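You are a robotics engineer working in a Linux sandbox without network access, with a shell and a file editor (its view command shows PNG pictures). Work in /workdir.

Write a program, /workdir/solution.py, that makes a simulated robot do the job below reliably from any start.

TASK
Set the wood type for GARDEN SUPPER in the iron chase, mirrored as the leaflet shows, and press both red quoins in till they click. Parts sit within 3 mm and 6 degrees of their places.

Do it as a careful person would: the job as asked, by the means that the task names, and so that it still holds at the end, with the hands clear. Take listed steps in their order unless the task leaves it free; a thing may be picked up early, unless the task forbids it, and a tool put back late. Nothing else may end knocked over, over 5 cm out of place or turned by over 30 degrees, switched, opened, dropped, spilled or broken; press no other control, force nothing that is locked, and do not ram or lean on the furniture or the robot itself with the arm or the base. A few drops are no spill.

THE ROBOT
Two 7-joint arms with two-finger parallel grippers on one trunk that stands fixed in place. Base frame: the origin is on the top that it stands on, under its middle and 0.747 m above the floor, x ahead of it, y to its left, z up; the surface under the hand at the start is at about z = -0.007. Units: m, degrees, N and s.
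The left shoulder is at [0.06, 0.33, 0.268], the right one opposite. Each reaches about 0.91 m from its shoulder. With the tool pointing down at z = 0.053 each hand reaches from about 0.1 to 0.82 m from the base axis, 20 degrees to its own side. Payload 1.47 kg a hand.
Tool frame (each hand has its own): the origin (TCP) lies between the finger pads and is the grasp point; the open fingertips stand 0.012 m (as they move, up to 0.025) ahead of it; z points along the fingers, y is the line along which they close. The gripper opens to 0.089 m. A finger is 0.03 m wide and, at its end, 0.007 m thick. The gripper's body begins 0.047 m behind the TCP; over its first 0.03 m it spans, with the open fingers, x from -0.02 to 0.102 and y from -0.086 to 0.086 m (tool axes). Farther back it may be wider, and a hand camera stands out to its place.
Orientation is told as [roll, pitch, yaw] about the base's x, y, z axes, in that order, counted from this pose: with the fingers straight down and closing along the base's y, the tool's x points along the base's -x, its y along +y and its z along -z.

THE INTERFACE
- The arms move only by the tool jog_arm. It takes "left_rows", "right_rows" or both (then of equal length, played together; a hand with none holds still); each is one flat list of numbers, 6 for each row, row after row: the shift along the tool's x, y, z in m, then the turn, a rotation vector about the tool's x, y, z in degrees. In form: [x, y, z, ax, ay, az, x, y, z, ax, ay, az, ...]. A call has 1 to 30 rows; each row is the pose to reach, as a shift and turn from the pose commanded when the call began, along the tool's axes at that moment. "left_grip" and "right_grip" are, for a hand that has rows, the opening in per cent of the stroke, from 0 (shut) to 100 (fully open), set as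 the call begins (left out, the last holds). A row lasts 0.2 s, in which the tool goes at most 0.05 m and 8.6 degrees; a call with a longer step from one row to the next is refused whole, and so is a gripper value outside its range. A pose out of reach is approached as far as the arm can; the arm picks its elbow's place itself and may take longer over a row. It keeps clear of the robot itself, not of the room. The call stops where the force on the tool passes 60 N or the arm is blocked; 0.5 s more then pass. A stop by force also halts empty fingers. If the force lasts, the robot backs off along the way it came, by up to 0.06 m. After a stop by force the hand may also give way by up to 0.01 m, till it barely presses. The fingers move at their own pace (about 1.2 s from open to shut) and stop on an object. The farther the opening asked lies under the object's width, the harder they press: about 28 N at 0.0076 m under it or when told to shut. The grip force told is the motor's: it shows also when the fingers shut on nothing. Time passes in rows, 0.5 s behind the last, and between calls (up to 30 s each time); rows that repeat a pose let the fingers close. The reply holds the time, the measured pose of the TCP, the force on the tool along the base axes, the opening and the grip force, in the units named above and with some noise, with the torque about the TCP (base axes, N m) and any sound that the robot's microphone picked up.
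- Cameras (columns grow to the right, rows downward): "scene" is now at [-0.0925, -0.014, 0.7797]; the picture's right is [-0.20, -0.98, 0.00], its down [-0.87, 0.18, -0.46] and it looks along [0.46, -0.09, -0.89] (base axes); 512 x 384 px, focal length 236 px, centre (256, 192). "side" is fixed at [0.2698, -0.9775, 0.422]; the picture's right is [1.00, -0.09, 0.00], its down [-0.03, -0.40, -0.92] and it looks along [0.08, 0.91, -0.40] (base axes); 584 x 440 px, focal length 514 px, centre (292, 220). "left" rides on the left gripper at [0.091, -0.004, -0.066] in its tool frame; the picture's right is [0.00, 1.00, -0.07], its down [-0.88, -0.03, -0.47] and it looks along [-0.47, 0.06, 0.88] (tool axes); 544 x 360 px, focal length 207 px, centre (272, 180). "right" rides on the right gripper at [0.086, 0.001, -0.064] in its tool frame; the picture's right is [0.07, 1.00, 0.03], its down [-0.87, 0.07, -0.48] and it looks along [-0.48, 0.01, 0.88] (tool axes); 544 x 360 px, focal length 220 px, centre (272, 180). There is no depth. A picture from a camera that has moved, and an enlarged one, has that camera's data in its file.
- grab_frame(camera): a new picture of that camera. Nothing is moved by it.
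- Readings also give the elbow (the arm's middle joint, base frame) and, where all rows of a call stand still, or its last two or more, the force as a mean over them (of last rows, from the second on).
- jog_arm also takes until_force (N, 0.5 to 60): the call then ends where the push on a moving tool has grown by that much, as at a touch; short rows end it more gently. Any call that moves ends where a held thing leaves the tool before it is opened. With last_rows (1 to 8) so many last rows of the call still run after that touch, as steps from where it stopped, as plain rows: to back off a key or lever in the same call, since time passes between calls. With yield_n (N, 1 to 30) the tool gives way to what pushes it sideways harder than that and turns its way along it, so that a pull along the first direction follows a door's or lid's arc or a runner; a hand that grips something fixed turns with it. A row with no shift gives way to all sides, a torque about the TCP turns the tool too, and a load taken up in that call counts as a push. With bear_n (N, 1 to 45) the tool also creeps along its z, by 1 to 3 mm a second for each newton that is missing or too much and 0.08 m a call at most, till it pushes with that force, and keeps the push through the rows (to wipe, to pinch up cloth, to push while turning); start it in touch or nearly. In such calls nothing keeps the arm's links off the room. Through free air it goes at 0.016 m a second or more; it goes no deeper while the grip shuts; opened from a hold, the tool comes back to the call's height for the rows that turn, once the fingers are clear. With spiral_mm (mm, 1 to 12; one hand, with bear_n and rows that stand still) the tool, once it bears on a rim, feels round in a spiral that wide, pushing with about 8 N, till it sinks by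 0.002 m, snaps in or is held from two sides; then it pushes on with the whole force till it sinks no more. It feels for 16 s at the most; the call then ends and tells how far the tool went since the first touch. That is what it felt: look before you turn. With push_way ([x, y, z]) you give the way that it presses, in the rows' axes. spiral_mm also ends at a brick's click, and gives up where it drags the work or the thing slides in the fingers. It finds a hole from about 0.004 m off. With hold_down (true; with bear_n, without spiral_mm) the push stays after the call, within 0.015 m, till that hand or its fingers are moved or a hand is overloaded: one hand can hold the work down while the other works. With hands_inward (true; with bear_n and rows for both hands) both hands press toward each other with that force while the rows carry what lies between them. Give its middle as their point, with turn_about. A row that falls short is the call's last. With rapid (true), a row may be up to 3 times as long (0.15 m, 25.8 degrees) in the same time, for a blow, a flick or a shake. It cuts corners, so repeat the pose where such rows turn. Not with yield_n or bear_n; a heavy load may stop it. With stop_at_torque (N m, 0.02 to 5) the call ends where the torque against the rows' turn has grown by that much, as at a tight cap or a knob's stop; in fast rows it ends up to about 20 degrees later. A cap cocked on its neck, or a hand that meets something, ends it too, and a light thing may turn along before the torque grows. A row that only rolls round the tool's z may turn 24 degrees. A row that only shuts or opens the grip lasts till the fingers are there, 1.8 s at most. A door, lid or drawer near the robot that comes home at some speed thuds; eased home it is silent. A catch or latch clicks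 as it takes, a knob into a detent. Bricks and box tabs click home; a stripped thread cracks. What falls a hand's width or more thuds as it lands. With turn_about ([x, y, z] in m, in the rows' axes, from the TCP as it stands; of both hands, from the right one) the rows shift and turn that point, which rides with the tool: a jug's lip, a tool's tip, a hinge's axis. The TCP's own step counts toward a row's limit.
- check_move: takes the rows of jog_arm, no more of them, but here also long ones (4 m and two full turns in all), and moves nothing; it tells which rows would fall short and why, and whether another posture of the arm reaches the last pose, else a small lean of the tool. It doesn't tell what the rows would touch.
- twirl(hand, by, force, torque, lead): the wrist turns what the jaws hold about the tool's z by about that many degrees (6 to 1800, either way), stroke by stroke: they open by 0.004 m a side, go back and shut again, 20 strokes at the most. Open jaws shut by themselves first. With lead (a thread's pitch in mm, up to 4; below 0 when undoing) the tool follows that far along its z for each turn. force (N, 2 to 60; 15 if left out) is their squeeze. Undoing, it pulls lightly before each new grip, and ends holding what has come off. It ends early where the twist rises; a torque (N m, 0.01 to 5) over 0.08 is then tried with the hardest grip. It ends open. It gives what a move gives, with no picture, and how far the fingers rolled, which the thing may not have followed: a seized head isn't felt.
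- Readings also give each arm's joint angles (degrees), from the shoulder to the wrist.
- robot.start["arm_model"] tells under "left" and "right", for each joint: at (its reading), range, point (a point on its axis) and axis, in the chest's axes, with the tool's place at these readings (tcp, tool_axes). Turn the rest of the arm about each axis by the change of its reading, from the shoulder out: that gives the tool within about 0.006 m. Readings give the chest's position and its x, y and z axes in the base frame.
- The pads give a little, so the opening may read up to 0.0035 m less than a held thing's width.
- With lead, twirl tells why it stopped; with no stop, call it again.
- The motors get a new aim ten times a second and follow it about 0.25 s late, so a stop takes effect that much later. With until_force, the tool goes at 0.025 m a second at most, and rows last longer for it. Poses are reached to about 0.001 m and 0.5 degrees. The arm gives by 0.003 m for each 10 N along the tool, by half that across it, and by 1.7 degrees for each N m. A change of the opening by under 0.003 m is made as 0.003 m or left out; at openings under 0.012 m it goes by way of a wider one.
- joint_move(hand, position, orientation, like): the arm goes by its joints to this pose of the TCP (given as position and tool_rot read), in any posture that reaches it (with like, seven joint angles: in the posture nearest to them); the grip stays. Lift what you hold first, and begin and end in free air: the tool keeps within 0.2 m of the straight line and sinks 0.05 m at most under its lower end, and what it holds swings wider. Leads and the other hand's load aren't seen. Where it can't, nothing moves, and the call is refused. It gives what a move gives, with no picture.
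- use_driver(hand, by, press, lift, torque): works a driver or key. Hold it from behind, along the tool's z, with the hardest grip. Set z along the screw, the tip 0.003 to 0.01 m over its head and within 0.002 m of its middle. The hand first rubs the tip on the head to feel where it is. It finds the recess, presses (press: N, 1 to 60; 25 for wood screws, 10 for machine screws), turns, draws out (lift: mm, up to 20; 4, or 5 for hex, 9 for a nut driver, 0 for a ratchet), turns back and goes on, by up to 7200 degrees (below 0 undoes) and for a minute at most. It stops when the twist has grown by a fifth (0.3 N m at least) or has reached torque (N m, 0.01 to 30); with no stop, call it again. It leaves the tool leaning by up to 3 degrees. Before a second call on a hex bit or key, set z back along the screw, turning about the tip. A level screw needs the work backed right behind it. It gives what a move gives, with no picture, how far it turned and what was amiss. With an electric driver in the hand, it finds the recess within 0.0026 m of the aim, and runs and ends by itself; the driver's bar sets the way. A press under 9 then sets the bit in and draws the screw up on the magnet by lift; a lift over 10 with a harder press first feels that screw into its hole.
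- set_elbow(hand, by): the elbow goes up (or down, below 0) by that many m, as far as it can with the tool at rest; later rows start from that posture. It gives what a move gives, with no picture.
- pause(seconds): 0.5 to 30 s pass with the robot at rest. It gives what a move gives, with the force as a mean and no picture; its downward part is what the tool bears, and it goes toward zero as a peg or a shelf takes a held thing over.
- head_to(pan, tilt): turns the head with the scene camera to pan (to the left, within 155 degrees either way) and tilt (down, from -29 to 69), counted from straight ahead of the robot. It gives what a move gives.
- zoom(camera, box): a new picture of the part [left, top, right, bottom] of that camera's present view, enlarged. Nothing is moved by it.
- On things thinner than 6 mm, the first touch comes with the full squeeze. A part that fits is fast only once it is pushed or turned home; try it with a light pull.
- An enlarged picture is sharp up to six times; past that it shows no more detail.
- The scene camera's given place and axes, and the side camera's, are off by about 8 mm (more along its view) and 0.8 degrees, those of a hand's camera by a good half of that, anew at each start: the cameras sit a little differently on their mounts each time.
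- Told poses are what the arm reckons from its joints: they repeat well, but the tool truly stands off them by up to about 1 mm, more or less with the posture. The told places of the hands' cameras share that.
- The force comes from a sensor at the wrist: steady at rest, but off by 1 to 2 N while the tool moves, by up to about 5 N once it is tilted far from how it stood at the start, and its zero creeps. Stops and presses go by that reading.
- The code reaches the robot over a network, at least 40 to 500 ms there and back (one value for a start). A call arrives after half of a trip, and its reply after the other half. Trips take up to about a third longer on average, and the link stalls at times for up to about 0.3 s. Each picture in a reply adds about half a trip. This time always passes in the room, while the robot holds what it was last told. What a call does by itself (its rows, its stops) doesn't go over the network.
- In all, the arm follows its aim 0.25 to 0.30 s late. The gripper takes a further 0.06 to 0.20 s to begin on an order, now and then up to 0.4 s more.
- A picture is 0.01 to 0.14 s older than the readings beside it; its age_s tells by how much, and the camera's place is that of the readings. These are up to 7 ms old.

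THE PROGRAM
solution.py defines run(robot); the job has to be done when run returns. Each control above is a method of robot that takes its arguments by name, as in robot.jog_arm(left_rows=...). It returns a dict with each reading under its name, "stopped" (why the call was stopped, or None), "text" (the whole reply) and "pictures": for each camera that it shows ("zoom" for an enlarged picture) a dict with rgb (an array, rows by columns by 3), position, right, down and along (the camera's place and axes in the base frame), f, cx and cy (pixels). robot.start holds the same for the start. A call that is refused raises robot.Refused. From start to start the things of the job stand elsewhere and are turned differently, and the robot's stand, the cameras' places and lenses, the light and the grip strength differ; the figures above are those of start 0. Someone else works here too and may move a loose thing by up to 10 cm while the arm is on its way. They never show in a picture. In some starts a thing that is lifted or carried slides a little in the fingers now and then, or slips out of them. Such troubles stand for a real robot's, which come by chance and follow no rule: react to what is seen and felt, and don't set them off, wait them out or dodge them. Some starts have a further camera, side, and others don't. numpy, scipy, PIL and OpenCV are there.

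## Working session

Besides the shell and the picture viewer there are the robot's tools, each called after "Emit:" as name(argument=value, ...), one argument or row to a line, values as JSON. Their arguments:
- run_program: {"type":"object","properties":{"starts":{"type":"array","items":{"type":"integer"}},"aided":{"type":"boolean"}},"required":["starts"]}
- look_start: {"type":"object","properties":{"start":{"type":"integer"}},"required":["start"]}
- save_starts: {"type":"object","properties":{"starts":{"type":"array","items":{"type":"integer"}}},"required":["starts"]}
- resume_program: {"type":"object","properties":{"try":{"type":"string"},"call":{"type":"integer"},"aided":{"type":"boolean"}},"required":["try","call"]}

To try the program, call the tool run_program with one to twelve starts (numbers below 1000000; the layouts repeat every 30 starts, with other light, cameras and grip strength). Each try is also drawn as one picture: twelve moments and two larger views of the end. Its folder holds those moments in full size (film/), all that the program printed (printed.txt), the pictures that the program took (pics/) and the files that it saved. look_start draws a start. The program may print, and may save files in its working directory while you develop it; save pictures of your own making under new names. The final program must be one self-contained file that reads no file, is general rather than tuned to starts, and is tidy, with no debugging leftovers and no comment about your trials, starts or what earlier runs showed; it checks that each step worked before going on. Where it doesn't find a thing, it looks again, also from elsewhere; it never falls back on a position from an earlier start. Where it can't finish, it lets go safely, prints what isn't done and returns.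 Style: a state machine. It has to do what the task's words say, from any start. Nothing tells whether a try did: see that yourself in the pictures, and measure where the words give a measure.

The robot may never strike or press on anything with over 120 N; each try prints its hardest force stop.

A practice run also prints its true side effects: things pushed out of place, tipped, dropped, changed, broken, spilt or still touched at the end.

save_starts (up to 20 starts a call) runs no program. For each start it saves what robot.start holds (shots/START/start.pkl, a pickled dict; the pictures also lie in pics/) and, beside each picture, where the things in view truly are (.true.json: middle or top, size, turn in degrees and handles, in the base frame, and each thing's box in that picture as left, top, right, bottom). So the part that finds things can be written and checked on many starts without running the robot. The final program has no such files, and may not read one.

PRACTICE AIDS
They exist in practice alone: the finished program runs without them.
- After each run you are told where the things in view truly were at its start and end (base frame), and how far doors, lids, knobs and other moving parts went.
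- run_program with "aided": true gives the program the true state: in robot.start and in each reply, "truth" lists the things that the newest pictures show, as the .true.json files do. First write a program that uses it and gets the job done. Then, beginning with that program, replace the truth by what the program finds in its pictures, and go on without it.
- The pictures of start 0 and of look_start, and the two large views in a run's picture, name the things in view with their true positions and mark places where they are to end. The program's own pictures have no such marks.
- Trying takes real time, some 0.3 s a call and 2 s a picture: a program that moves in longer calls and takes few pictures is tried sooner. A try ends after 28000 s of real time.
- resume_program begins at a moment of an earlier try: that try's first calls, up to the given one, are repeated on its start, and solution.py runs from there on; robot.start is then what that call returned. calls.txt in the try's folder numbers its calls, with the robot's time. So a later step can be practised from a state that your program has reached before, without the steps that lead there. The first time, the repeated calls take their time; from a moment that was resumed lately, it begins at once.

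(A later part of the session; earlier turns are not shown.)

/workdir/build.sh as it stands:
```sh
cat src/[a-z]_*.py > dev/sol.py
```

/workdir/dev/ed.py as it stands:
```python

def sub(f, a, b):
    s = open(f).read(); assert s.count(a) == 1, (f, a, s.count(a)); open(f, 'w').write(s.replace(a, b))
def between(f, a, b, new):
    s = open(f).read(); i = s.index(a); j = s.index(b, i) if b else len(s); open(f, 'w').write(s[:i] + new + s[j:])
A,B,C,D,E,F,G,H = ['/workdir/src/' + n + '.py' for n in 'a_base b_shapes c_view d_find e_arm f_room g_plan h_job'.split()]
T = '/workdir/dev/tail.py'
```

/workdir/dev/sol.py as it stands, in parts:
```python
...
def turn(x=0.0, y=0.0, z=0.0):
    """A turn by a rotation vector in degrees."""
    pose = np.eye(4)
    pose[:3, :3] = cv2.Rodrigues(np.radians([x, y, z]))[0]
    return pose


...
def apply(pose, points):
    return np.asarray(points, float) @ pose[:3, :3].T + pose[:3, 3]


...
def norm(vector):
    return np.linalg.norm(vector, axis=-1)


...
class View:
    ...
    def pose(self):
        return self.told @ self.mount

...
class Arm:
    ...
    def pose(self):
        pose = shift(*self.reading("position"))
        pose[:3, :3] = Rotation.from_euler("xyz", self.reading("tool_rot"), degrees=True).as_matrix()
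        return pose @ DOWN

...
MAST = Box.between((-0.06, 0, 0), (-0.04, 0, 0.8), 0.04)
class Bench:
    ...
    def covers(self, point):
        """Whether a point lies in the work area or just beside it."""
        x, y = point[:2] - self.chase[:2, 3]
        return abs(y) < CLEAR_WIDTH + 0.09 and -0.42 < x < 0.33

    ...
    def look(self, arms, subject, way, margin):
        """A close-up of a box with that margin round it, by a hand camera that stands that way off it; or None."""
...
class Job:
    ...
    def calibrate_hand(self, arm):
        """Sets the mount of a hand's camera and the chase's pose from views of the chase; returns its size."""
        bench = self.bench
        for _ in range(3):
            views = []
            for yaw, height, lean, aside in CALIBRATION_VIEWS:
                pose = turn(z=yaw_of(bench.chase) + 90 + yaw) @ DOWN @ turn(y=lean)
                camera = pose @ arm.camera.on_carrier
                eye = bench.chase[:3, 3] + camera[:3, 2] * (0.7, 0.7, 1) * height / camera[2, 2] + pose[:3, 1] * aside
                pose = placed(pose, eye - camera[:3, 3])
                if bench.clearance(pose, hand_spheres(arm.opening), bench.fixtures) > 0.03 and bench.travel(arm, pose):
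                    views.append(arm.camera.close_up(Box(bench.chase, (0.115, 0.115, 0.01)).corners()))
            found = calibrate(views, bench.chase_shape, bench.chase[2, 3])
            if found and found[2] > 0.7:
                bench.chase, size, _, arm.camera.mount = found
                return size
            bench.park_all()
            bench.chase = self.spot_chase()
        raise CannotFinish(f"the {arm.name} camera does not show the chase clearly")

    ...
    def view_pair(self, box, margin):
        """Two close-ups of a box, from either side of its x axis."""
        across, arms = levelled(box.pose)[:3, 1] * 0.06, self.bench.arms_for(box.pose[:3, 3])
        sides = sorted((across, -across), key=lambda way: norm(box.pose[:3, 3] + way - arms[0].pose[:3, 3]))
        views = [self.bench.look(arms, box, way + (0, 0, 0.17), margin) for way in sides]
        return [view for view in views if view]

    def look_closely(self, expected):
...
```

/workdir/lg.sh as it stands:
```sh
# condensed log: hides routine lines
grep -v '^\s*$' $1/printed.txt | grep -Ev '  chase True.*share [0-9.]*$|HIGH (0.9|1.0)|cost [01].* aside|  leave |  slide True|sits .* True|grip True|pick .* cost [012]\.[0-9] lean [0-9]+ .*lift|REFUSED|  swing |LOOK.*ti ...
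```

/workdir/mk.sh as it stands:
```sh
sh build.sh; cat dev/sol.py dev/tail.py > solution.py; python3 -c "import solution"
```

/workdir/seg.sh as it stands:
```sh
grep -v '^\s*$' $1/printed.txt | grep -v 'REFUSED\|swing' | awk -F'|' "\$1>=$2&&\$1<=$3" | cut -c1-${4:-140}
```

```bash
cd /workdir && python3 - <<'E'
import sys; sys.path.insert(0,'dev')
from ed import *
sub(H,'''        """Two close-ups of a box, from either side of its x axis."""
''','''        """Two close-ups of a box: from either side of its x axis or, where no hand gets there, from other sides."""
''')
sub(H,'''        views = [self.bench.look(arms, box, way + (0, 0, 0.17), margin) for way in sides]
        return [view for view in views if view]
''','''        views = []
        for way in sides + [apply(turn(z=yaw), (0.13, 0, 0)) for yaw in sorted(range(-180, 180, 45), key=abs)]:
            view = self.bench.look(arms, box, way + (0, 0, 0.17), margin)
            if view and all(norm(view.eye - other.eye) > 0.04 for other in views):
                views.append(view)
            if len(views) == 2:
                break
        return views
''')
sub(F,"and -0.42 < x < 0.33","and x < 0.33 and point[0] > MAST.pose[0, 3] - 0.08")
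E
sh mk.sh; awk 'length>120' src/*.py; python3 -c "import solution"
```

```text
(no output)
```

Emit:
run_program(
  starts=[160,130],
  aided=true,
)

```text
start 160: the program ran to its end; ended at 1624 s after 828 calls; force stops 0; side effects: none; picture: runs/042_start160/film.png
truly, at the start (base frame, m): iron chase middle [0.304, 0.088, 0.002], turned -95.0 degrees; letter g block middle [0.155, 0.023, 0.004], turned -103.0 degrees; letter a block middle [0.477, -0.011, 0.004], turned -98.0 degrees; letter r block middle [0.174, 0.199, 0.004], turned -81.0 degrees; letter d block middle [0.228, 0.265, 0.01], turned 38.0 degrees; letter e block middle [0.17, -0.044, 0.004], turned 152.0 degrees; letter n block middle [-0.008, 0.143, 0.004], turned -100.0 degrees; spacing strip middle [0.337, -0.156, 0.004], turned -50.0 degrees; leaf block middle [0.489, 0.126, 0.004], turned 97.0 degrees; daisy block middle [0.44, 0.056, 0.004], turned -123.0 degrees; leaf block middle [0.253, 0.452, 0.01], turned 33.0 degrees; spacing strip middle [0.454, -0.249, 0.004], turned -84.0 degrees; letter s block middle [0.339, 0.381, 0.01], turned 122.0 degrees; letter u block middle [0.193, 0.402, 0.01], turned 20.0 degrees; letter p block middle [0.276, -0.352, 0.004], turned -154.0 degrees; letter p block middle [0.352, 0.335, 0.01], turned 7.0 degrees
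truly, at the end (base frame, m): iron chase middle [0.308, 0.095, 0.002], turned -97.0 degrees; letter g block middle [0.36, 0.029, 0.014], turned -97.0 degrees; letter a block middle [0.363, 0.055, 0.014], turned -97.0 degrees; letter r block middle [0.365, 0.08, 0.014], turned -97.0 degrees; letter d block middle [0.368, 0.104, 0.014], turned -97.0 degrees; letter e block middle [0.29, 0.137, 0.014], turned -97.0 degrees; letter n block middle [0.373, 0.149, 0.014], turned -97.0 degrees; spacing strip middle [0.344, 0.091, 0.008], turned 83.0 degrees; leaf block middle [0.321, 0.05, 0.014], turned -97.0 degrees; daisy block middle [0.326, 0.094, 0.014], turned 83.0 degrees; leaf block middle [0.331, 0.138, 0.014], turned -97.0 degrees; spacing strip middle [0.263, 0.101, 0.008], turned 83.0 degrees; letter s block middle [0.279, 0.036, 0.014], turned -97.0 degrees; letter u block middle [0.282, 0.062, 0.014], turned -97.0 degrees; letter p block middle [0.285, 0.088, 0.014], turned -97.0 degrees; letter p block middle [0.287, 0.114, 0.014], turned -97.0 degrees

start 130: the program ran to its end; ended at 1449 s after 758 calls; force stops 0; side effects: none; picture: runs/042_start130/film.png
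truly, at the start (base frame, m): iron chase middle [0.304, 0.088, 0.002], turned -95.0 degrees; letter g block middle [0.155, 0.023, 0.004], turned -103.0 degrees; letter a block middle [0.477, -0.011, 0.004], turned -98.0 degrees; letter r block middle [0.174, 0.199, 0.004], turned -81.0 degrees; letter d block middle [0.228, 0.265, 0.01], turned 38.0 degrees; letter e block middle [0.17, -0.044, 0.004], turned 152.0 degrees; letter n block middle [-0.008, 0.143, 0.004], turned -100.0 degrees; spacing strip middle [0.337, -0.156, 0.004], turned -50.0 degrees; leaf block middle [0.489, 0.126, 0.004], turned 97.0 degrees; daisy block middle [0.44, 0.056, 0.004], turned -123.0 degrees; leaf block middle [0.253, 0.452, 0.01], turned 33.0 degrees; spacing strip middle [0.454, -0.249, 0.004], turned -84.0 degrees; letter s block middle [0.339, 0.381, 0.01], turned 122.0 degrees; letter u block middle [0.193, 0.402, 0.01], turned 20.0 degrees; letter p block middle [0.276, -0.352, 0.004], turned -154.0 degrees; letter p block middle [0.352, 0.335, 0.01], turned 7.0 degrees
truly, at the end (base frame, m): iron chase middle [0.305, 0.088, 0.002], turned -96.0 degrees; letter g block middle [0.357, 0.023, 0.014], turned -96.0 degrees; letter a block middle [0.36, 0.048, 0.014], turned -96.0 degrees; letter r block middle [0.288, 0.152, 0.014], turned -96.0 degrees; letter d block middle [0.364, 0.097, 0.014], turned -96.0 degrees; letter e block middle [0.286, 0.129, 0.014], turned -96.0 degrees; letter n block middle [0.369, 0.143, 0.014], turned -96.0 degrees; spacing strip middle [0.259, 0.092, 0.008], turned 84.0 degrees; leaf block middle [0.327, 0.131, 0.014], turned -96.0 degrees; daisy block middle [0.322, 0.087, 0.014], turned 84.0 degrees; leaf block middle [0.318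, 0.043, 0.014], turned -96.0 degrees; spacing strip middle [0.34, 0.084, 0.008], turned 84.0 degrees; letter s block middle [0.276, 0.028, 0.014], turned -96.0 degrees; letter u block middle [0.279, 0.055, 0.014], turned -96.0 degrees; letter p block middle [0.281, 0.081, 0.014], turned -96.0 degrees; letter p block middle [0.284, 0.106, 0.014], turned -96.0 degrees
```

```bash
cd /workdir && sh lg.sh runs/042_start160 160 | tail -80
```

```text
70|164   pick left cost 2.1 lean 45 open 7.0 w 25.5/25.6 -> aside 1
593|1160   STOP joint_move stopped (right hand): the held thing left the tool
593|1160   NOGO right [253.7  90.5  67.9] [ 13.5   4.4   5.8 140.3  -0.7  35.5  80.6] [ 65.3  13.3   0.  129.6   0.   37.1 -19.2]
697|1376   pick right cost 2.1 lean 45 open 7.0 w 51.9/52.5 -> aside 1
742|1470   STOP jog_arm stopped in row 4 (right hand): the held thing left the tool
742|1470   HEARD heard: pop
748|1484   STOP jog_arm stopped in row 4 (right hand): the held thing left the tool
769|1529   chase True [308.1  94.4   1.5] -96.37 share 0.23 HIGH 0.83
Done: the type is set and both quoins have clicked.
real 1432 cpu 185 set 20
```

```bash
cd /workdir && sh build.sh && cp dev/sol.py solution.py && wc solution.py && python3 -m py_compile solution.py && diff /tmp/solution_final2.py solution.py; grep -n "open(\|pickle\|truth\|imwrite\|\.save(" solution.py; tail -30 solution.py
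```

```text
  2585  16518 133256 solution.py
1401c1401
<         return abs(y) < CLEAR_WIDTH + 0.09 and -0.42 < x < 0.33
---
>         return abs(y) < CLEAR_WIDTH + 0.09 and x < 0.33 and point[0] > MAST.pose[0, 3] - 0.08
2281c2281
<         """Two close-ups of a box, from either side of its x axis."""
---
>         """Two close-ups of a box: from either side of its x axis or, where no hand gets there, from other sides."""
2284,2285c2284,2291
<         views = [self.bench.look(arms, box, way + (0, 0, 0.17), margin) for way in sides]
<         return [view for view in views if view]
---
>         views = []
>         for way in sides + [apply(turn(z=yaw), (0.13, 0, 0)) for yaw in sorted(range(-180, 180, 45), key=abs)]:
>             view = self.bench.look(arms, box, way + (0, 0, 0.17), margin)
>             if view and all(norm(view.eye - other.eye) > 0.04 for other in views):
>                 views.append(view)
>             if len(views) == 2:
>                 break
>         return views
1508:                way_out, start = self._into_the_open(arm, arm.aim, arm.joints, spheres, height)
1509:                way_in, end = self._into_the_open(arm, goal, joints, spheres, height)
1531:    def _into_the_open(self, arm, pose, joints, spheres, height):
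    def clicked_since(self, count):
        """Whether the last telling sound since so many were heard was a catch taking."""
        telling = re.findall("snap|click|pop", " ".join(self.link.sounds[count:]))
        return bool(telling) and telling[-1] != "pop"

    # ------------------------------------------------------------ ending

    def let_go(self):
        """Puts down what is held."""
        if self.holding:
            try:
                self.put_aside()
            except Slipped:
                pass
            except CannotFinish:
                self.grasp.arm.move(shift(z=-0.15) @ self.grasp.arm.aim, **LOWER)
                self.release(RELEASE)

    def report(self):
        slots = self.bench.slots
        undone = [f"{slot} is not in its place" for slot in slots if slot.filled is None]
        undone += [f"{slot} has not clicked" for slot in slots if slot.kind == "quoin" and not slot.clicked]
        if undone or not slots:
            print("Not done: " + ("; ".join(undone) or "no type is set"))
        else:
            print("Done: the type is set and both quoins have clicked.")


def run(robot):
    Job(robot).run()
```

```bash
cd /workdir && cmp dev/sol.py solution.py && echo same && cp solution.py /tmp/solution_final3.py && ls runs | tail -5 && sh seg.sh runs/042_start160 690 775 170 | head -70
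```

```text
same
041_start160
041_start173
041_start178
042_start130
042_start160
697|1376   pick right cost 2.1 lean 45 open 7.0 w 51.9/52.5 -> aside 1
698|1377   PUT_ASIDE
713|1404 LOOK quoin (row 7, place 1) -> quoin 0.97 [ 381 -131    9] yaw120 tilt0
718|1418   pick right cost 1.0 lean 0 open 7.0 w 51.9/52.5 -> lift
722|1424   grip True score 0.99 1 [0.2 0.  0.3] [0.3 2.6 0.1] tip 13.6 at 0 3
723|1424   chase True [304.9  89.3   1.6] -95.70 share 1.00
727|1433   leave [-0.6  0.9  0.5] [0.6 0.3 0.6]
731|1438   sits quoin True 0.98 [-0.7  1.6  0. ] [ 0.   0.  -0.3]
731|1438   PRESS_QUOIN
741|1469   HEARD heard: snap
742|1470   STOP jog_arm stopped in row 4 (right hand): the held thing left the tool; the commanded pose is now the measured one
742|1470   HEARD heard: pop
743|1472   HEARD heard: snap
748|1484   STOP jog_arm stopped in row 4 (right hand): the held thing left the tool; the commanded pose is now the measured one
753|1497 LOOK quoin (row 7, place 2) -> quoin 1.00 [ 225 -105   10] yaw81 tilt0
759|1512   pick right cost 0.9 lean 0 open 7.0 w 51.9/52.5 -> lift
763|1519   grip True score 1.00 1 [-0.6  0.1  1. ] [0.5 2.2 0.2] tip 14.6 at -1 2
769|1529   chase True [308.1  94.4   1.5] -96.37 share 0.23 HIGH 0.83
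773|1537   leave [-0.2  0.6  0.6] [0.7 0.2 1.9]
```

Emit:
run_program(
  starts=[161,162,163,164,165,166,167,168,169,170,171,172],
  aided=false,
)

```text
start 161: the program ran to its end; ended at 1477 s after 725 calls; force stops 0; side effects: none; picture: runs/043_start161/film.png
truly, at the start (base frame, m): iron chase middle [0.266, -0.018, 0.002], turned -97.0 degrees; letter g block middle [0.195, 0.368, 0.01], turned 115.0 degrees; letter a block middle [0.098, -0.121, 0.004], turned -144.0 degrees; letter r block middle [0.287, 0.345, 0.01], turned 99.0 degrees; letter d block middle [0.408, 0.074, 0.004], turned 68.0 degrees; letter e block middle [0.399, -0.285, 0.01], turned -102.0 degrees; letter n block middle [0.278, 0.171, 0.01], turned -64.0 degrees; spacing strip middle [0.34, -0.273, 0.004], turned -92.0 degrees; leaf block middle [0.451, 0.231, 0.004], turned -84.0 degrees; daisy block middle [0.296, 0.277, 0.01], turned -27.0 degrees; leaf block middle [0.339, 0.158, 0.01], turned 132.0 degrees; spacing strip middle [0.432, -0.054, -0.002], turned 37.0 degrees; letter s block middle [0.371, 0.204, 0.01], turned 169.0 degrees; letter u block middle [0.152, 0.109, 0.007], turned 176.0 degrees; letter p block middle [0.3, 0.222, 0.01], turned -36.0 degrees; letter p block middle [0.301, -0.222, 0.01], turned 90.0 degrees
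truly, at the end (base frame, m): iron chase middle [0.266, -0.018, 0.002], turned -97.0 degrees; letter g block middle [0.318, -0.086, 0.014], turned -97.0 degrees; letter a block middle [0.321, -0.06, 0.014], turned -97.0 degrees; letter r block middle [0.25, 0.049, 0.014], turned -97.0 degrees; letter d block middle [0.327, -0.009, 0.014], turned -97.0 degrees; letter e block middle [0.33, 0.014, 0.014], turned -97.0 degrees; letter n block middle [0.333, 0.038, 0.014], turned -97.0 degrees; spacing strip middle [0.266, -0.018, 0.008], turned 83.0 degrees; leaf block middle [0.278, -0.065, 0.014], turned -97.0 degrees; daisy block middle [0.284, -0.019, 0.014], turned -97.0 degrees; leaf block middle [0.29, 0.026, 0.014], turned 83.0 degrees; spacing strip middle [0.302, -0.022, 0.008], turned -97.0 degrees; letter s block middle [0.235, -0.078, 0.014], turned -97.0 degrees; letter u block middle [0.238, -0.051, 0.014], turned -97.0 degrees; letter p block middle [0.241, -0.024, 0.014], turned -97.0 degrees; letter p block middle [0.244, 0.002, 0.014], turned -97.0 degrees
Done: the type is set and both quoins have clicked.

start 162: the program ran to its end; ended at 1381 s after 715 calls; force stops 0; side effects: none; picture: runs/043_start162/film.png
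truly, at the start (base frame, m): iron chase middle [0.321, 0.049, -0.001], turned -91.0 degrees; letter g block middle [0.315, 0.402, 0.007], turned 147.0 degrees; letter a block middle [0.16, -0.092, 0.001], turned -27.0 degrees; letter r block middle [0.179, 0.241, 0.001], turned 107.0 degrees; letter d block middle [0.156, 0.089, 0.001], turned -17.0 degrees; letter e block middle [0.187, -0.394, 0.001], turned 26.0 degrees; letter n block middle [0.454, 0.085, 0.001], turned -126.0 degrees; spacing strip middle [0.385, -0.209, 0.002], turned 89.0 degrees; leaf block middle [0.375, 0.202, 0.007], turned 170.0 degrees; daisy block middle [0.55, -0.278, 0.001], turned 139.0 degrees; leaf block middle [0.432, 0.234, 0.007], turned 167.0 degrees; spacing strip middle [0.431, -0.193, 0.002], turned 106.0 degrees; letter s block middle [0.39, 0.29, 0.007], turned -105.0 degrees; letter u block middle [0.458, 0.378, 0.007], turned -27.0 degrees; letter p block middle [0.192, -0.038, 0.001], turned -43.0 degrees; letter p block middle [0.379, 0.393, 0.007], turned -133.0 degrees
truly, at the end (base frame, m): iron chase middle [0.321, 0.05, -0.001], turned -91.0 degrees; letter g block middle [0.373, -0.006, 0.01], turned -91.0 degrees; letter a block middle [0.374, 0.018, 0.01], turned -91.0 degrees; letter r block middle [0.374, 0.04, 0.01], turned -91.0 degrees; letter d block middle [0.375, 0.062, 0.01], turned -91.0 degrees; letter e block middle [0.301, 0.086, 0.01], turned -91.0 degrees; letter n block middle [0.375, 0.104, 0.01], turned -91.0 degrees; spacing strip middle [0.353, 0.048, 0.004], turned -91.0 degrees; leaf block middle [0.338, 0.09, 0.01], turned 89.0 degrees; daisy block middle [0.337, 0.05, 0.01], turned 89.0 degrees; leaf block middle [0.337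, 0.01, 0.01], turned 89.0 degrees; spacing strip middle [0.28, 0.051, 0.004], turned -91.0 degrees; letter s block middle [0.3, -0.007, 0.01], turned -91.0 degrees; letter u block middle [0.3, 0.018, 0.01], turned -91.0 degrees; letter p block middle [0.301, 0.065, 0.01], turned -91.0 degrees; letter p block middle [0.3, 0.042, 0.01], turned -91.0 degrees
Done: the type is set and both quoins have clicked.

start 163: the program ran to its end; ended at 5098 s after 2109 calls; force stops 0; side effects: forme a1 on the floor; forme r2 on the floor; forme d3 on the floor; forme s6 on the floor; forme daisy on the floor; forme board r was pushed out of place; picture: runs/043_start163/film.png
truly, at the start (base frame, m): iron chase middle [0.323, 0.002, 0.003], turned -83.0 degrees; letter g block middle [0.489, 0.029, 0.005], turned 159.0 degrees; letter a block middle [0.389, 0.142, 0.009], turned -73.0 degrees; letter r block middle [0.221, 0.247, 0.012], turned -61.0 degrees; letter d block middle [0.468, -0.082, 0.005], turned 109.0 degrees; letter e block middle [0.169, -0.305, 0.005], turned -100.0 degrees; letter n block middle [0.375, 0.25, 0.012], turned 66.0 degrees; spacing strip middle [0.36, -0.211, 0.006], turned 88.0 degrees; leaf block middle [0.47, 0.144, 0.01], turned 109.0 degrees; daisy block middle [0.1, -0.241, 0.005], turned -30.0 degrees; leaf block middle [0.232, 0.148, 0.005], turned 68.0 degrees; spacing strip middle [0.431, -0.273, 0.006], turned -131.0 degrees; letter s block middle [0.496, -0.168, 0.012], turned -36.0 degrees; letter u block middle [0.369, 0.411, 0.012], turned 65.0 degrees; letter p block middle [0.378, 0.344, 0.012], turned 149.0 degrees; letter p block middle [0.163, 0.246, 0.005], turned -17.0 degrees
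truly, at the end (base frame, m): iron chase middle [0.384, 0.165, 0.014], turned -109.0 degrees; letter g block middle [0.381, -0.34, 0.012], turned 0.0 degrees; letter a block middle [0.663, -0.768, -0.735], turned 68.0 degrees; letter r block middle [0.09, -0.708, -0.731], turned -52.0 degrees; letter d block middle [0.431, -0.467, -0.735], turned 105.0 degrees; letter e block middle [0.321, 0.071, 0.005], turned -88.0 degrees; letter n block middle [0.48, -0.411, 0.012], turned -180.0 degrees; spacing strip middle [0.16, 0.085, 0.0], turned -120.0 degrees; leaf block middle [0.341, -0.441, 0.012], turned 180.0 degrees; daisy block middle [0.564, -0.685, -0.736], turned 52.0 degrees; leaf block middle [0.331, -0.012, 0.005], turned -82.0 degrees; spacing strip middle [0.444, 0.144, 0.011], turned 71.0 degrees; letter s block middle [0.409, -0.593, -0.731], turned -136.0 degrees; letter u block middle [0.321, -0.16, 0.005], turned -90.0 degrees; letter p block middle [0.299, 0.182, 0.007], turned 163.0 degrees; letter p block middle [0.321, -0.135, 0.005], turned -90.0 degrees
Stopped: no part found for N (row 1, place 1)
Not done: N (row 1, place 1) is not in its place; E (row 1, place 2) is not in its place; D (row 1, place 3) is not in its place; R (row 1, place 4) is not in its place; A (row 1, place 5) is not in its place; G (row 1, place 6) is not in its place; strip (row 2, place 1) is not in its place; leaf (row 3, place 1) is not in its place; daisy (row 3, place 2) is not in its place; leaf (row 3, place 3) is not in its place; strip (row 4, place 1) is not in its place; R (row 5, place 1) is not in its place; E (row 5, place 2) is not in its place; P (row 5, place 3) is not in its place; P (row 5, place 4) is not in its place; U (row 5, place 5) is not in its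 place; S (row 5, place 6) is not in its place; strip (row 6, place 1) is not in its place; quoin (row 7, place 1) is not in its place; quoin (row 7, place 2) is not in its place; quoin (row 7, place 1) has not clicked; quoin (row 7, place 2) has not clicked

start 164: the program ran to its end; ended at 1343 s after 746 calls; force stops 0; side effects: none; picture: runs/043_start164/film.png
truly, at the start (base frame, m): iron chase middle [0.326, -0.019, 0.006], turned -81.0 degrees; letter g block middle [0.136, 0.067, 0.008], turned -34.0 degrees; letter a block middle [0.438, 0.319, 0.014], turned 27.0 degrees; letter r block middle [0.353, 0.333, 0.014], turned 53.0 degrees; letter d block middle [0.403, 0.361, 0.014], turned -32.0 degrees; letter e block middle [0.344, 0.286, 0.014], turned -8.0 degrees; letter n block middle [0.482, 0.334, 0.014], turned -99.0 degrees; spacing strip middle [0.378, -0.222, 0.009], turned 97.0 degrees; leaf block middle [0.182, 0.232, 0.014], turned -72.0 degrees; daisy block middle [0.3, -0.364, 0.014], turned -152.0 degrees; leaf block middle [0.465, 0.117, 0.008], turned 101.0 degrees; spacing strip middle [0.187, -0.06, 0.003], turned -85.0 degrees; letter s block middle [0.502, -0.268, 0.014], turned -161.0 degrees; letter u block middle [0.415, -0.18, 0.014], turned -8.0 degrees; letter p block middle [0.237, 0.326, 0.014], turned 59.0 degrees; letter p block middle [0.087, 0.005, 0.008], turned -37.0 degrees
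truly, at the end (base frame, m): iron chase middle [0.326, -0.019, 0.006], turned -81.0 degrees; letter g block middle [0.386, -0.064, 0.016], turned -81.0 degrees; letter a block middle [0.383, -0.041, 0.016], turned -81.0 degrees; letter r block middle [0.298, 0.033, 0.016], turned -81.0 degrees; letter d block middle [0.376, 0.003, 0.016], turned -81.0 degrees; letter e block middle [0.301, 0.013, 0.016], turned -81.0 degrees; letter n block middle [0.37, 0.043, 0.016], turned -81.0 degrees; spacing strip middle [0.286, -0.024, 0.011], turned -81.0 degrees; leaf block middle [0.336, 0.024, 0.016], turned -81.0 degrees; daisy block middle [0.342, -0.016, 0.016], turned 99.0 degrees; leaf block middle [0.348, -0.055, 0.016], turned -81.0 degrees; spacing strip middle [0.326, -0.019, 0.011], turned 99.0 degrees; letter s block middle [0.315, -0.077, 0.016], turned -81.0 degrees; letter u block middle [0.311, -0.054, 0.016], turned -81.0 degrees; letter p block middle [0.304, -0.007, 0.016], turned -81.0 degrees; letter p block middle [0.307, -0.03, 0.016], turned -81.0 degrees
Done: the type is set and both quoins have clicked.

start 165: the program ran to its end; ended at 1621 s after 760 calls; force stops 0; side effects: none; picture: runs/043_start165/film.png
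truly, at the start (base frame, m): iron chase middle [0.283, -0.052, 0.001], turned -100.0 degrees; letter g block middle [0.154, 0.362, 0.003], turned 63.0 degrees; letter a block middle [0.253, -0.293, 0.01], turned 21.0 degrees; letter r block middle [0.223, 0.284, 0.01], turned -95.0 degrees; letter d block middle [0.186, 0.214, 0.01], turned -8.0 degrees; letter e block middle [0.459, -0.364, 0.01], turned 47.0 degrees; letter n block middle [0.279, 0.082, 0.007], turned -16.0 degrees; spacing strip middle [0.346, -0.304, 0.005], turned 100.0 degrees; leaf block middle [0.416, -0.013, 0.003], turned -74.0 degrees; daisy block middle [0.083, -0.195, 0.003], turned 125.0 degrees; leaf block middle [0.472, 0.174, 0.01], turned 104.0 degrees; spacing strip middle [0.47, -0.273, 0.005], turned 68.0 degrees; letter s block middle [0.367, 0.258, 0.01], turned -43.0 degrees; letter u block middle [0.323, -0.475, 0.01], turned 136.0 degrees; letter p block middle [0.207, 0.24, 0.01], turned -43.0 degrees; letter p block middle [0.231, 0.329, 0.01], turned -119.0 degrees
truly, at the end (base frame, m): iron chase middle [0.283, -0.052, 0.001], turned -100.0 degrees; letter g block middle [0.325, -0.113, 0.012], turned -100.0 degrees; letter a block middle [0.329, -0.091, 0.012], turned -100.0 degrees; letter r block middle [0.273, 0.006, 0.012], turned -100.0 degrees; letter d block middle [0.337, -0.048, 0.012], turned -100.0 degrees; letter e block middle [0.269, -0.014, 0.012], turned -100.0 degrees; letter n block middle [0.344, -0.007, 0.012], turned -100.0 degrees; spacing strip middle [0.243, -0.044, 0.007], turned -100.0 degrees; leaf block middle [0.306, -0.015, 0.012], turned -100.0 degrees; daisy block middle [0.299, -0.054, 0.012], turned 80.0 degrees; leaf block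 middle [0.292, -0.093, 0.012], turned -100.0 degrees; spacing strip middle [0.283, -0.052, 0.007], turned -100.0 degrees; letter s block middle [0.253, -0.103, 0.012], turned -100.0 degrees; letter u block middle [0.258, -0.08, 0.012], turned -100.0 degrees; letter p block middle [0.262, -0.056, 0.012], turned -100.0 degrees; letter p block middle [0.266, -0.034, 0.012], turned -100.0 degrees
Done: the type is set and both quoins have clicked.

start 166: the program ran to its end; ended at 1739 s after 905 calls; force stops 0; side effects: none; picture: runs/043_start166/film.png
truly, at the start (base frame, m): iron chase middle [0.321, 0.09, 0.002], turned -97.0 degrees; letter g block middle [0.479, 0.057, 0.004], turned -151.0 degrees; letter a block middle [0.412, 0.312, 0.01], turned 162.0 degrees; letter r block middle [0.452, 0.377, 0.01], turned 85.0 degrees; letter d block middle [0.062, 0.173, 0.004], turned -163.0 degrees; letter e block middle [0.141, 0.036, 0.004], turned -51.0 degrees; letter n block middle [0.18, 0.362, 0.004], turned 58.0 degrees; spacing strip middle [0.371, -0.166, 0.005], turned 89.0 degrees; leaf block middle [0.276, 0.464, 0.01], turned -141.0 degrees; daisy block middle [0.515, -0.19, 0.01], turned -42.0 degrees; leaf block middle [0.385, 0.46, 0.01], turned -25.0 degrees; spacing strip middle [0.421, -0.293, 0.005], turned -180.0 degrees; letter s block middle [0.433, -0.094, 0.01], turned -177.0 degrees; letter u block middle [0.513, 0.262, 0.01], turned 90.0 degrees; letter p block middle [0.084, -0.006, 0.004], turned 31.0 degrees; letter p block middle [0.172, 0.416, 0.004], turned -121.0 degrees
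truly, at the end (base frame, m): iron chase middle [0.322, 0.091, 0.002], turned -96.0 degrees; letter g block middle [0.369, 0.03, 0.012], turned -97.0 degrees; letter a block middle [0.372, 0.053, 0.012], turned -97.0 degrees; letter r block middle [0.308, 0.15, 0.012], turned -97.0 degrees; letter d block middle [0.377, 0.098, 0.012], turned -97.0 degrees; letter e block middle [0.379, 0.119, 0.012], turned -96.0 degrees; letter n block middle [0.382, 0.14, 0.012], turned -97.0 degrees; spacing strip middle [0.354, 0.086, 0.007], turned -97.0 degrees; leaf block middle [0.343, 0.13, 0.012], turned 83.0 degrees; daisy block middle [0.338, 0.09, 0.012], turned -97.0 degrees; leaf block middle [0.334, 0.049, 0.012], turned 84.0 degrees; spacing strip middle [0.322, 0.091, 0.007], turned 83.0 degrees; letter s block middle [0.295, 0.037, 0.012], turned -97.0 degrees; letter u block middle [0.297, 0.06, 0.012], turned -97.0 degrees; letter p block middle [0.303, 0.108, 0.012], turned -97.0 degrees; letter p block middle [0.3, 0.085, 0.012], turned -97.0 degrees
Done: the type is set and both quoins have clicked.

start 167: the program ran to its end; ended at 1376 s after 750 calls; force stops 0; side effects: none; picture: runs/043_start167/film.png
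truly, at the start (base frame, m): iron chase middle [0.286, 0.015, 0.002], turned -86.0 degrees; letter g block middle [0.425, 0.372, 0.01], turned 47.0 degrees; letter a block middle [0.419, -0.042, 0.004], turned -84.0 degrees; letter r block middle [0.117, 0.102, 0.004], turned 137.0 degrees; letter d block middle [0.472, 0.025, 0.004], turned -15.0 degrees; letter e block middle [0.199, -0.3, 0.01], turned -35.0 degrees; letter n block middle [0.298, 0.419, 0.01], turned 147.0 degrees; spacing strip middle [0.326, -0.231, 0.004], turned 84.0 degrees; leaf block middle [0.281, 0.138, 0.004], turned 1.0 degrees; daisy block middle [0.374, 0.283, 0.01], turned 111.0 degrees; leaf block middle [0.124, 0.181, 0.004], turned -46.0 degrees; spacing strip middle [0.386, -0.106, -0.002], turned 178.0 degrees; letter s block middle [0.339, 0.383, 0.01], turned -16.0 degrees; letter u block middle [0.465, 0.128, 0.004], turned 51.0 degrees; letter p block middle [0.184, -0.127, 0.01], turned 38.0 degrees; letter p block middle [0.522, 0.365, 0.008], turned -126.0 degrees
truly, at the end (base frame, m): iron chase middle [0.286, 0.015, 0.002], turned -86.0 degrees; letter g block middle [0.348, -0.041, 0.013], turned -86.0 degrees; letter a block middle [0.346, -0.015, 0.013], turned -86.0 degrees; letter r block middle [0.26, 0.075, 0.013], turned -86.0 degrees; letter d block middle [0.343, 0.034, 0.013], turned -86.0 degrees; letter e block middle [0.342, 0.056, 0.013], turned -86.0 degrees; letter n block middle [0.34, 0.079, 0.013], turned -86.0 degrees; spacing strip middle [0.241, 0.012, 0.008], turned -86.0 degrees; leaf block middle [0.307, -0.027, 0.013], turned -86.0 degrees; daisy block middle [0.304, 0.017, 0.013], turned -86.0 degrees; leaf block middle [0.301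, 0.061, 0.013], turned -86.0 degrees; spacing strip middle [0.286, 0.015, 0.008], turned -86.0 degrees; letter s block middle [0.268, -0.048, 0.013], turned -86.0 degrees; letter u block middle [0.266, -0.021, 0.013], turned -86.0 degrees; letter p block middle [0.263, 0.03, 0.013], turned -86.0 degrees; letter p block middle [0.264, 0.005, 0.013], turned -86.0 degrees
Done: the type is set and both quoins have clicked.

start 168: the program ran to its end; ended at 1492 s after 777 calls; force stops 0; side effects: none; picture: runs/043_start168/film.png
truly, at the start (base frame, m): iron chase middle [0.32, -0.078, 0.006], turned -100.0 degrees; letter g block middle [0.188, 0.076, 0.015], turned 50.0 degrees; letter a block middle [0.259, 0.277, 0.015], turned 4.0 degrees; letter r block middle [0.289, -0.307, 0.015], turned -70.0 degrees; letter d block middle [0.224, -0.477, 0.015], turned -104.0 degrees; letter e block middle [0.469, -0.181, 0.008], turned -36.0 degrees; letter n block middle [0.134, 0.226, 0.008], turned -154.0 degrees; spacing strip middle [0.361, -0.328, 0.009], turned 72.0 degrees; leaf block middle [0.435, 0.249, 0.015], turned -160.0 degrees; daisy block middle [0.382, 0.119, 0.015], turned 12.0 degrees; leaf block middle [0.427, -0.361, 0.015], turned 171.0 degrees; spacing strip middle [0.171, -0.375, 0.003], turned 90.0 degrees; letter s block middle [0.358, 0.189, 0.015], turned 21.0 degrees; letter u block middle [0.206, 0.262, 0.015], turned -142.0 degrees; letter p block middle [0.252, 0.108, 0.015], turned -110.0 degrees; letter p block middle [0.479, -0.064, 0.008], turned 148.0 degrees
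truly, at the end (base frame, m): iron chase middle [0.321, -0.078, 0.006], turned -100.0 degrees; letter g block middle [0.368, -0.146, 0.018], turned -100.0 degrees; letter a block middle [0.372, -0.121, 0.018], turned -100.0 degrees; letter r block middle [0.309, -0.013, 0.018], turned -100.0 degrees; letter d block middle [0.381, -0.073, 0.018], turned -100.0 degrees; letter e block middle [0.385, -0.051, 0.018], turned -100.0 degrees; letter n block middle [0.389, -0.028, 0.018], turned -100.0 degrees; spacing strip middle [0.321, -0.078, 0.012], turned -100.0 degrees; leaf block middle [0.331, -0.124, 0.018], turned 80.0 degrees; daisy block middle [0.338, -0.08, 0.018], turned 80.0 degrees; leaf block middle [0.346, -0.037, 0.018], turned -100.0 degrees; spacing strip middle [0.356, -0.084, 0.012], turned -100.0 degrees; letter s block middle [0.288, -0.134, 0.018], turned -100.0 degrees; letter u block middle [0.292, -0.109, 0.018], turned -100.0 degrees; letter p block middle [0.301, -0.058, 0.018], turned -100.0 degrees; letter p block middle [0.297, -0.083, 0.018], turned -100.0 degrees
Done: the type is set and both quoins have clicked.

start 169: the program ran to its end; ended at 1940 s after 875 calls; force stops 0; side effects: none; picture: runs/043_start169/film.png
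truly, at the start (base frame, m): iron chase middle [0.302, 0.013, 0.008], turned -88.0 degrees; letter g block middle [0.493, 0.088, 0.01], turned -86.0 degrees; letter a block middle [0.099, -0.051, 0.01], turned -19.0 degrees; letter r block middle [0.327, 0.391, 0.016], turned 151.0 degrees; letter d block middle [0.358, 0.212, 0.016], turned -43.0 degrees; letter e block middle [0.384, 0.251, 0.016], turned -94.0 degrees; letter n block middle [0.288, 0.203, 0.016], turned -61.0 degrees; spacing strip middle [0.311, -0.232, 0.01], turned -120.0 degrees; leaf block middle [0.424, 0.103, 0.01], turned -63.0 degrees; daisy block middle [0.229, -0.252, 0.016], turned 151.0 degrees; leaf block middle [0.054, 0.15, 0.01], turned 87.0 degrees; spacing strip middle [0.127, -0.222, 0.008], turned 172.0 degrees; letter s block middle [0.489, 0.361, 0.016], turned -94.0 degrees; letter u block middle [0.145, 0.061, 0.01], turned -100.0 degrees; letter p block middle [0.427, -0.36, 0.016], turned -34.0 degrees; letter p block middle [0.272, 0.387, 0.016], turned 152.0 degrees
truly, at the end (base frame, m): iron chase middle [0.302, 0.013, 0.008], turned -88.0 degrees; letter g block middle [0.363, -0.045, 0.019], turned -88.0 degrees; letter a block middle [0.362, -0.019, 0.019], turned -88.0 degrees; letter r block middle [0.361, 0.006, 0.019], turned -88.0 degrees; letter d block middle [0.36, 0.031, 0.019], turned -88.0 degrees; letter e block middle [0.359, 0.053, 0.019], turned -88.0 degrees; letter n block middle [0.359, 0.076, 0.019], turned -88.0 degrees; spacing strip middle [0.302, 0.014, 0.014], turned 92.0 degrees; leaf block middle [0.318, 0.059, 0.019], turned -88.0 degrees; daisy block middle [0.32, 0.014, 0.019], turned -88.0 degrees; leaf block middle [0.322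, -0.03, 0.019], turned -88.0 degrees; spacing strip middle [0.338, 0.014, 0.014], turned -88.0 degrees; letter s block middle [0.282, -0.05, 0.019], turned -88.0 degrees; letter u block middle [0.281, -0.023, 0.019], turned -88.0 degrees; letter p block middle [0.279, 0.028, 0.019], turned -88.0 degrees; letter p block middle [0.28, 0.003, 0.019], turned -88.0 degrees
Done: the type is set and both quoins have clicked.

start 170: the program ran to its end; ended at 1311 s after 739 calls; force stops 0; side effects: none; picture: runs/043_start170/film.png
truly, at the start (base frame, m): iron chase middle [0.322, -0.125, 0.006], turned -75.0 degrees; letter g block middle [0.41, 0.219, 0.014], turned -155.0 degrees; letter a block middle [0.464, -0.477, 0.014], turned 155.0 degrees; letter r block middle [0.149, -0.224, 0.008], turned 94.0 degrees; letter d block middle [0.194, 0.214, 0.014], turned 39.0 degrees; letter e block middle [0.099, -0.448, 0.008], turned -18.0 degrees; letter n block middle [0.358, -0.266, 0.008], turned 108.0 degrees; spacing strip middle [0.379, -0.381, 0.008], turned -127.0 degrees; leaf block middle [0.462, -0.076, 0.008], turned 73.0 degrees; daisy block middle [0.367, 0.099, 0.014], turned -161.0 degrees; leaf block middle [0.189, 0.147, 0.014], turned -88.0 degrees; spacing strip middle [0.535, -0.418, 0.008], turned -103.0 degrees; letter s block middle [0.347, -0.517, 0.014], turned -22.0 degrees; letter u block middle [0.362, 0.176, 0.014], turned -146.0 degrees; letter p block middle [0.462, -0.379, 0.014], turned -129.0 degrees; letter p block middle [0.319, 0.215, 0.014], turned -69.0 degrees
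truly, at the end (base frame, m): iron chase middle [0.322, -0.125, 0.006], turned -75.0 degrees; letter g block middle [0.393, -0.167, 0.017], turned -75.0 degrees; letter a block middle [0.386, -0.142, 0.017], turned -75.0 degrees; letter r block middle [0.38, -0.118, 0.017], turned -75.0 degrees; letter d block middle [0.374, -0.095, 0.017], turned -75.0 degrees; letter e block middle [0.29, -0.093, 0.017], turned -75.0 degrees; letter n block middle [0.363, -0.052, 0.017], turned -75.0 degrees; spacing strip middle [0.356, -0.115, 0.011], turned 105.0 degrees; leaf block middle [0.35, -0.162, 0.017], turned 105.0 degrees; daisy block middle [0.339, -0.119, 0.017], turned 105.0 degrees; leaf block middle [0.328, -0.077, 0.017], turned 105.0 degrees; spacing strip middle [0.278, -0.135, 0.011], turned 105.0 degrees; letter s block middle [0.316, -0.189, 0.017], turned -75.0 degrees; letter u block middle [0.309, -0.165, 0.017], turned -75.0 degrees; letter p block middle [0.296, -0.115, 0.017], turned -75.0 degrees; letter p block middle [0.303, -0.139, 0.017], turned -75.0 degrees
Done: the type is set and both quoins have clicked.

start 171: the program ran to its end; ended at 1432 s after 694 calls; force stops 0; side effects: none; picture: runs/043_start171/film.png
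truly, at the start (base frame, m): iron chase middle [0.317, -0.04, 0.008], turned -89.0 degrees; letter g block middle [0.309, -0.351, 0.016], turned -166.0 degrees; letter a block middle [0.201, 0.202, 0.016], turned 28.0 degrees; letter r block middle [0.103, 0.022, 0.01], turned -3.0 degrees; letter d block middle [0.246, 0.124, 0.016], turned -22.0 degrees; letter e block middle [0.359, -0.168, 0.01], turned 3.0 degrees; letter n block middle [0.335, -0.279, 0.016], turned 70.0 degrees; spacing strip middle [0.388, -0.303, 0.01], turned -79.0 degrees; leaf block middle [0.459, 0.013, 0.01], turned 77.0 degrees; daisy block middle [0.347, 0.213, 0.016], turned -157.0 degrees; leaf block middle [0.249, 0.214, 0.016], turned 103.0 degrees; spacing strip middle [0.512, -0.199, 0.01], turned 92.0 degrees; letter s block middle [0.186, 0.272, 0.016], turned -14.0 degrees; letter u block middle [0.503, 0.148, 0.01], turned 110.0 degrees; letter p block middle [0.356, 0.286, 0.016], turned -151.0 degrees; letter p block middle [0.381, 0.084, 0.01], turned -21.0 degrees
truly, at the end (base frame, m): iron chase middle [0.318, -0.039, 0.008], turned -89.0 degrees; letter g block middle [0.375, -0.096, 0.019], turned -89.0 degrees; letter a block middle [0.375, -0.071, 0.019], turned -89.0 degrees; letter r block middle [0.295, 0.02, 0.019], turned -89.0 degrees; letter d block middle [0.374, -0.024, 0.019], turned -89.0 degrees; letter e block middle [0.374, -0.002, 0.019], turned -89.0 degrees; letter n block middle [0.373, 0.02, 0.019], turned -89.0 degrees; spacing strip middle [0.352, -0.039, 0.014], turned 91.0 degrees; leaf block middle [0.334, 0.004, 0.019], turned -89.0 degrees; daisy block middle [0.335, -0.038, 0.019], turned -89.0 degrees; leaf block middle [0.335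, -0.082, 0.019], turned -89.0 degrees; spacing strip middle [0.318, -0.039, 0.014], turned -89.0 degrees; letter s block middle [0.296, -0.1, 0.019], turned -89.0 degrees; letter u block middle [0.296, -0.074, 0.019], turned -89.0 degrees; letter p block middle [0.296, -0.049, 0.019], turned -89.0 degrees; letter p block middle [0.295, -0.024, 0.019], turned -89.0 degrees
Done: the type is set and both quoins have clicked.

start 172: the program ran to its end; ended at 1536 s after 697 calls; force stops 0; side effects: none; picture: runs/043_start172/film.png
truly, at the start (base frame, m): iron chase middle [0.32, -0.024, 0.001], turned -100.0 degrees; letter g block middle [0.499, 0.292, 0.01], turned 149.0 degrees; letter a block middle [0.177, -0.292, 0.007], turned -160.0 degrees; letter r block middle [0.233, 0.136, 0.004], turned -143.0 degrees; letter d block middle [0.489, 0.369, 0.01], turned 38.0 degrees; letter e block middle [0.177, -0.104, 0.004], turned 71.0 degrees; letter n block middle [0.366, 0.4, 0.01], turned -99.0 degrees; spacing strip middle [0.379, -0.253, 0.004], turned -174.0 degrees; leaf block middle [0.457, -0.112, 0.004], turned -98.0 degrees; daisy block middle [0.504, -0.183, 0.01], turned 56.0 degrees; leaf block middle [0.475, 0.077, 0.004], turned 63.0 degrees; spacing strip middle [0.387, -0.433, -0.002], turned 175.0 degrees; letter s block middle [0.424, 0.332, 0.01], turned 33.0 degrees; letter u block middle [0.325, 0.155, 0.004], turned 97.0 degrees; letter p block middle [0.518, -0.054, 0.004], turned -75.0 degrees; letter p block middle [0.565, 0.302, 0.01], turned -130.0 degrees
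truly, at the end (base frame, m): iron chase middle [0.324, -0.019, 0.001], turned -101.0 degrees; letter g block middle [0.371, -0.091, 0.013], turned -101.0 degrees; letter a block middle [0.376, -0.065, 0.013], turned -101.0 degrees; letter r block middle [0.313, 0.048, 0.013], turned -101.0 degrees; letter d block middle [0.386, -0.015, 0.013], turned -101.0 degrees; letter e block middle [0.39, 0.008, 0.013], turned -101.0 degrees; letter n block middle [0.395, 0.031, 0.013], turned -101.0 degrees; spacing strip middle [0.324, -0.019, 0.007], turned 79.0 degrees; leaf block middle [0.35, 0.023, 0.013], turned -101.0 degrees; daisy block middle [0.342, -0.022, 0.013], turned 79.0 degrees; leaf block middle [0.333, -0.067, 0.013], turned -101.0 degrees; spacing strip middle [0.359, -0.027, 0.007], turned -101.0 degrees; letter s block middle [0.288, -0.077, 0.013], turned -101.0 degrees; letter u block middle [0.293, -0.051, 0.013], turned -101.0 degrees; letter p block middle [0.299, -0.024, 0.013], turned -101.0 degrees; letter p block middle [0.304, 0.002, 0.013], turned -101.0 degrees
Done: the type is set and both quoins have clicked.
```

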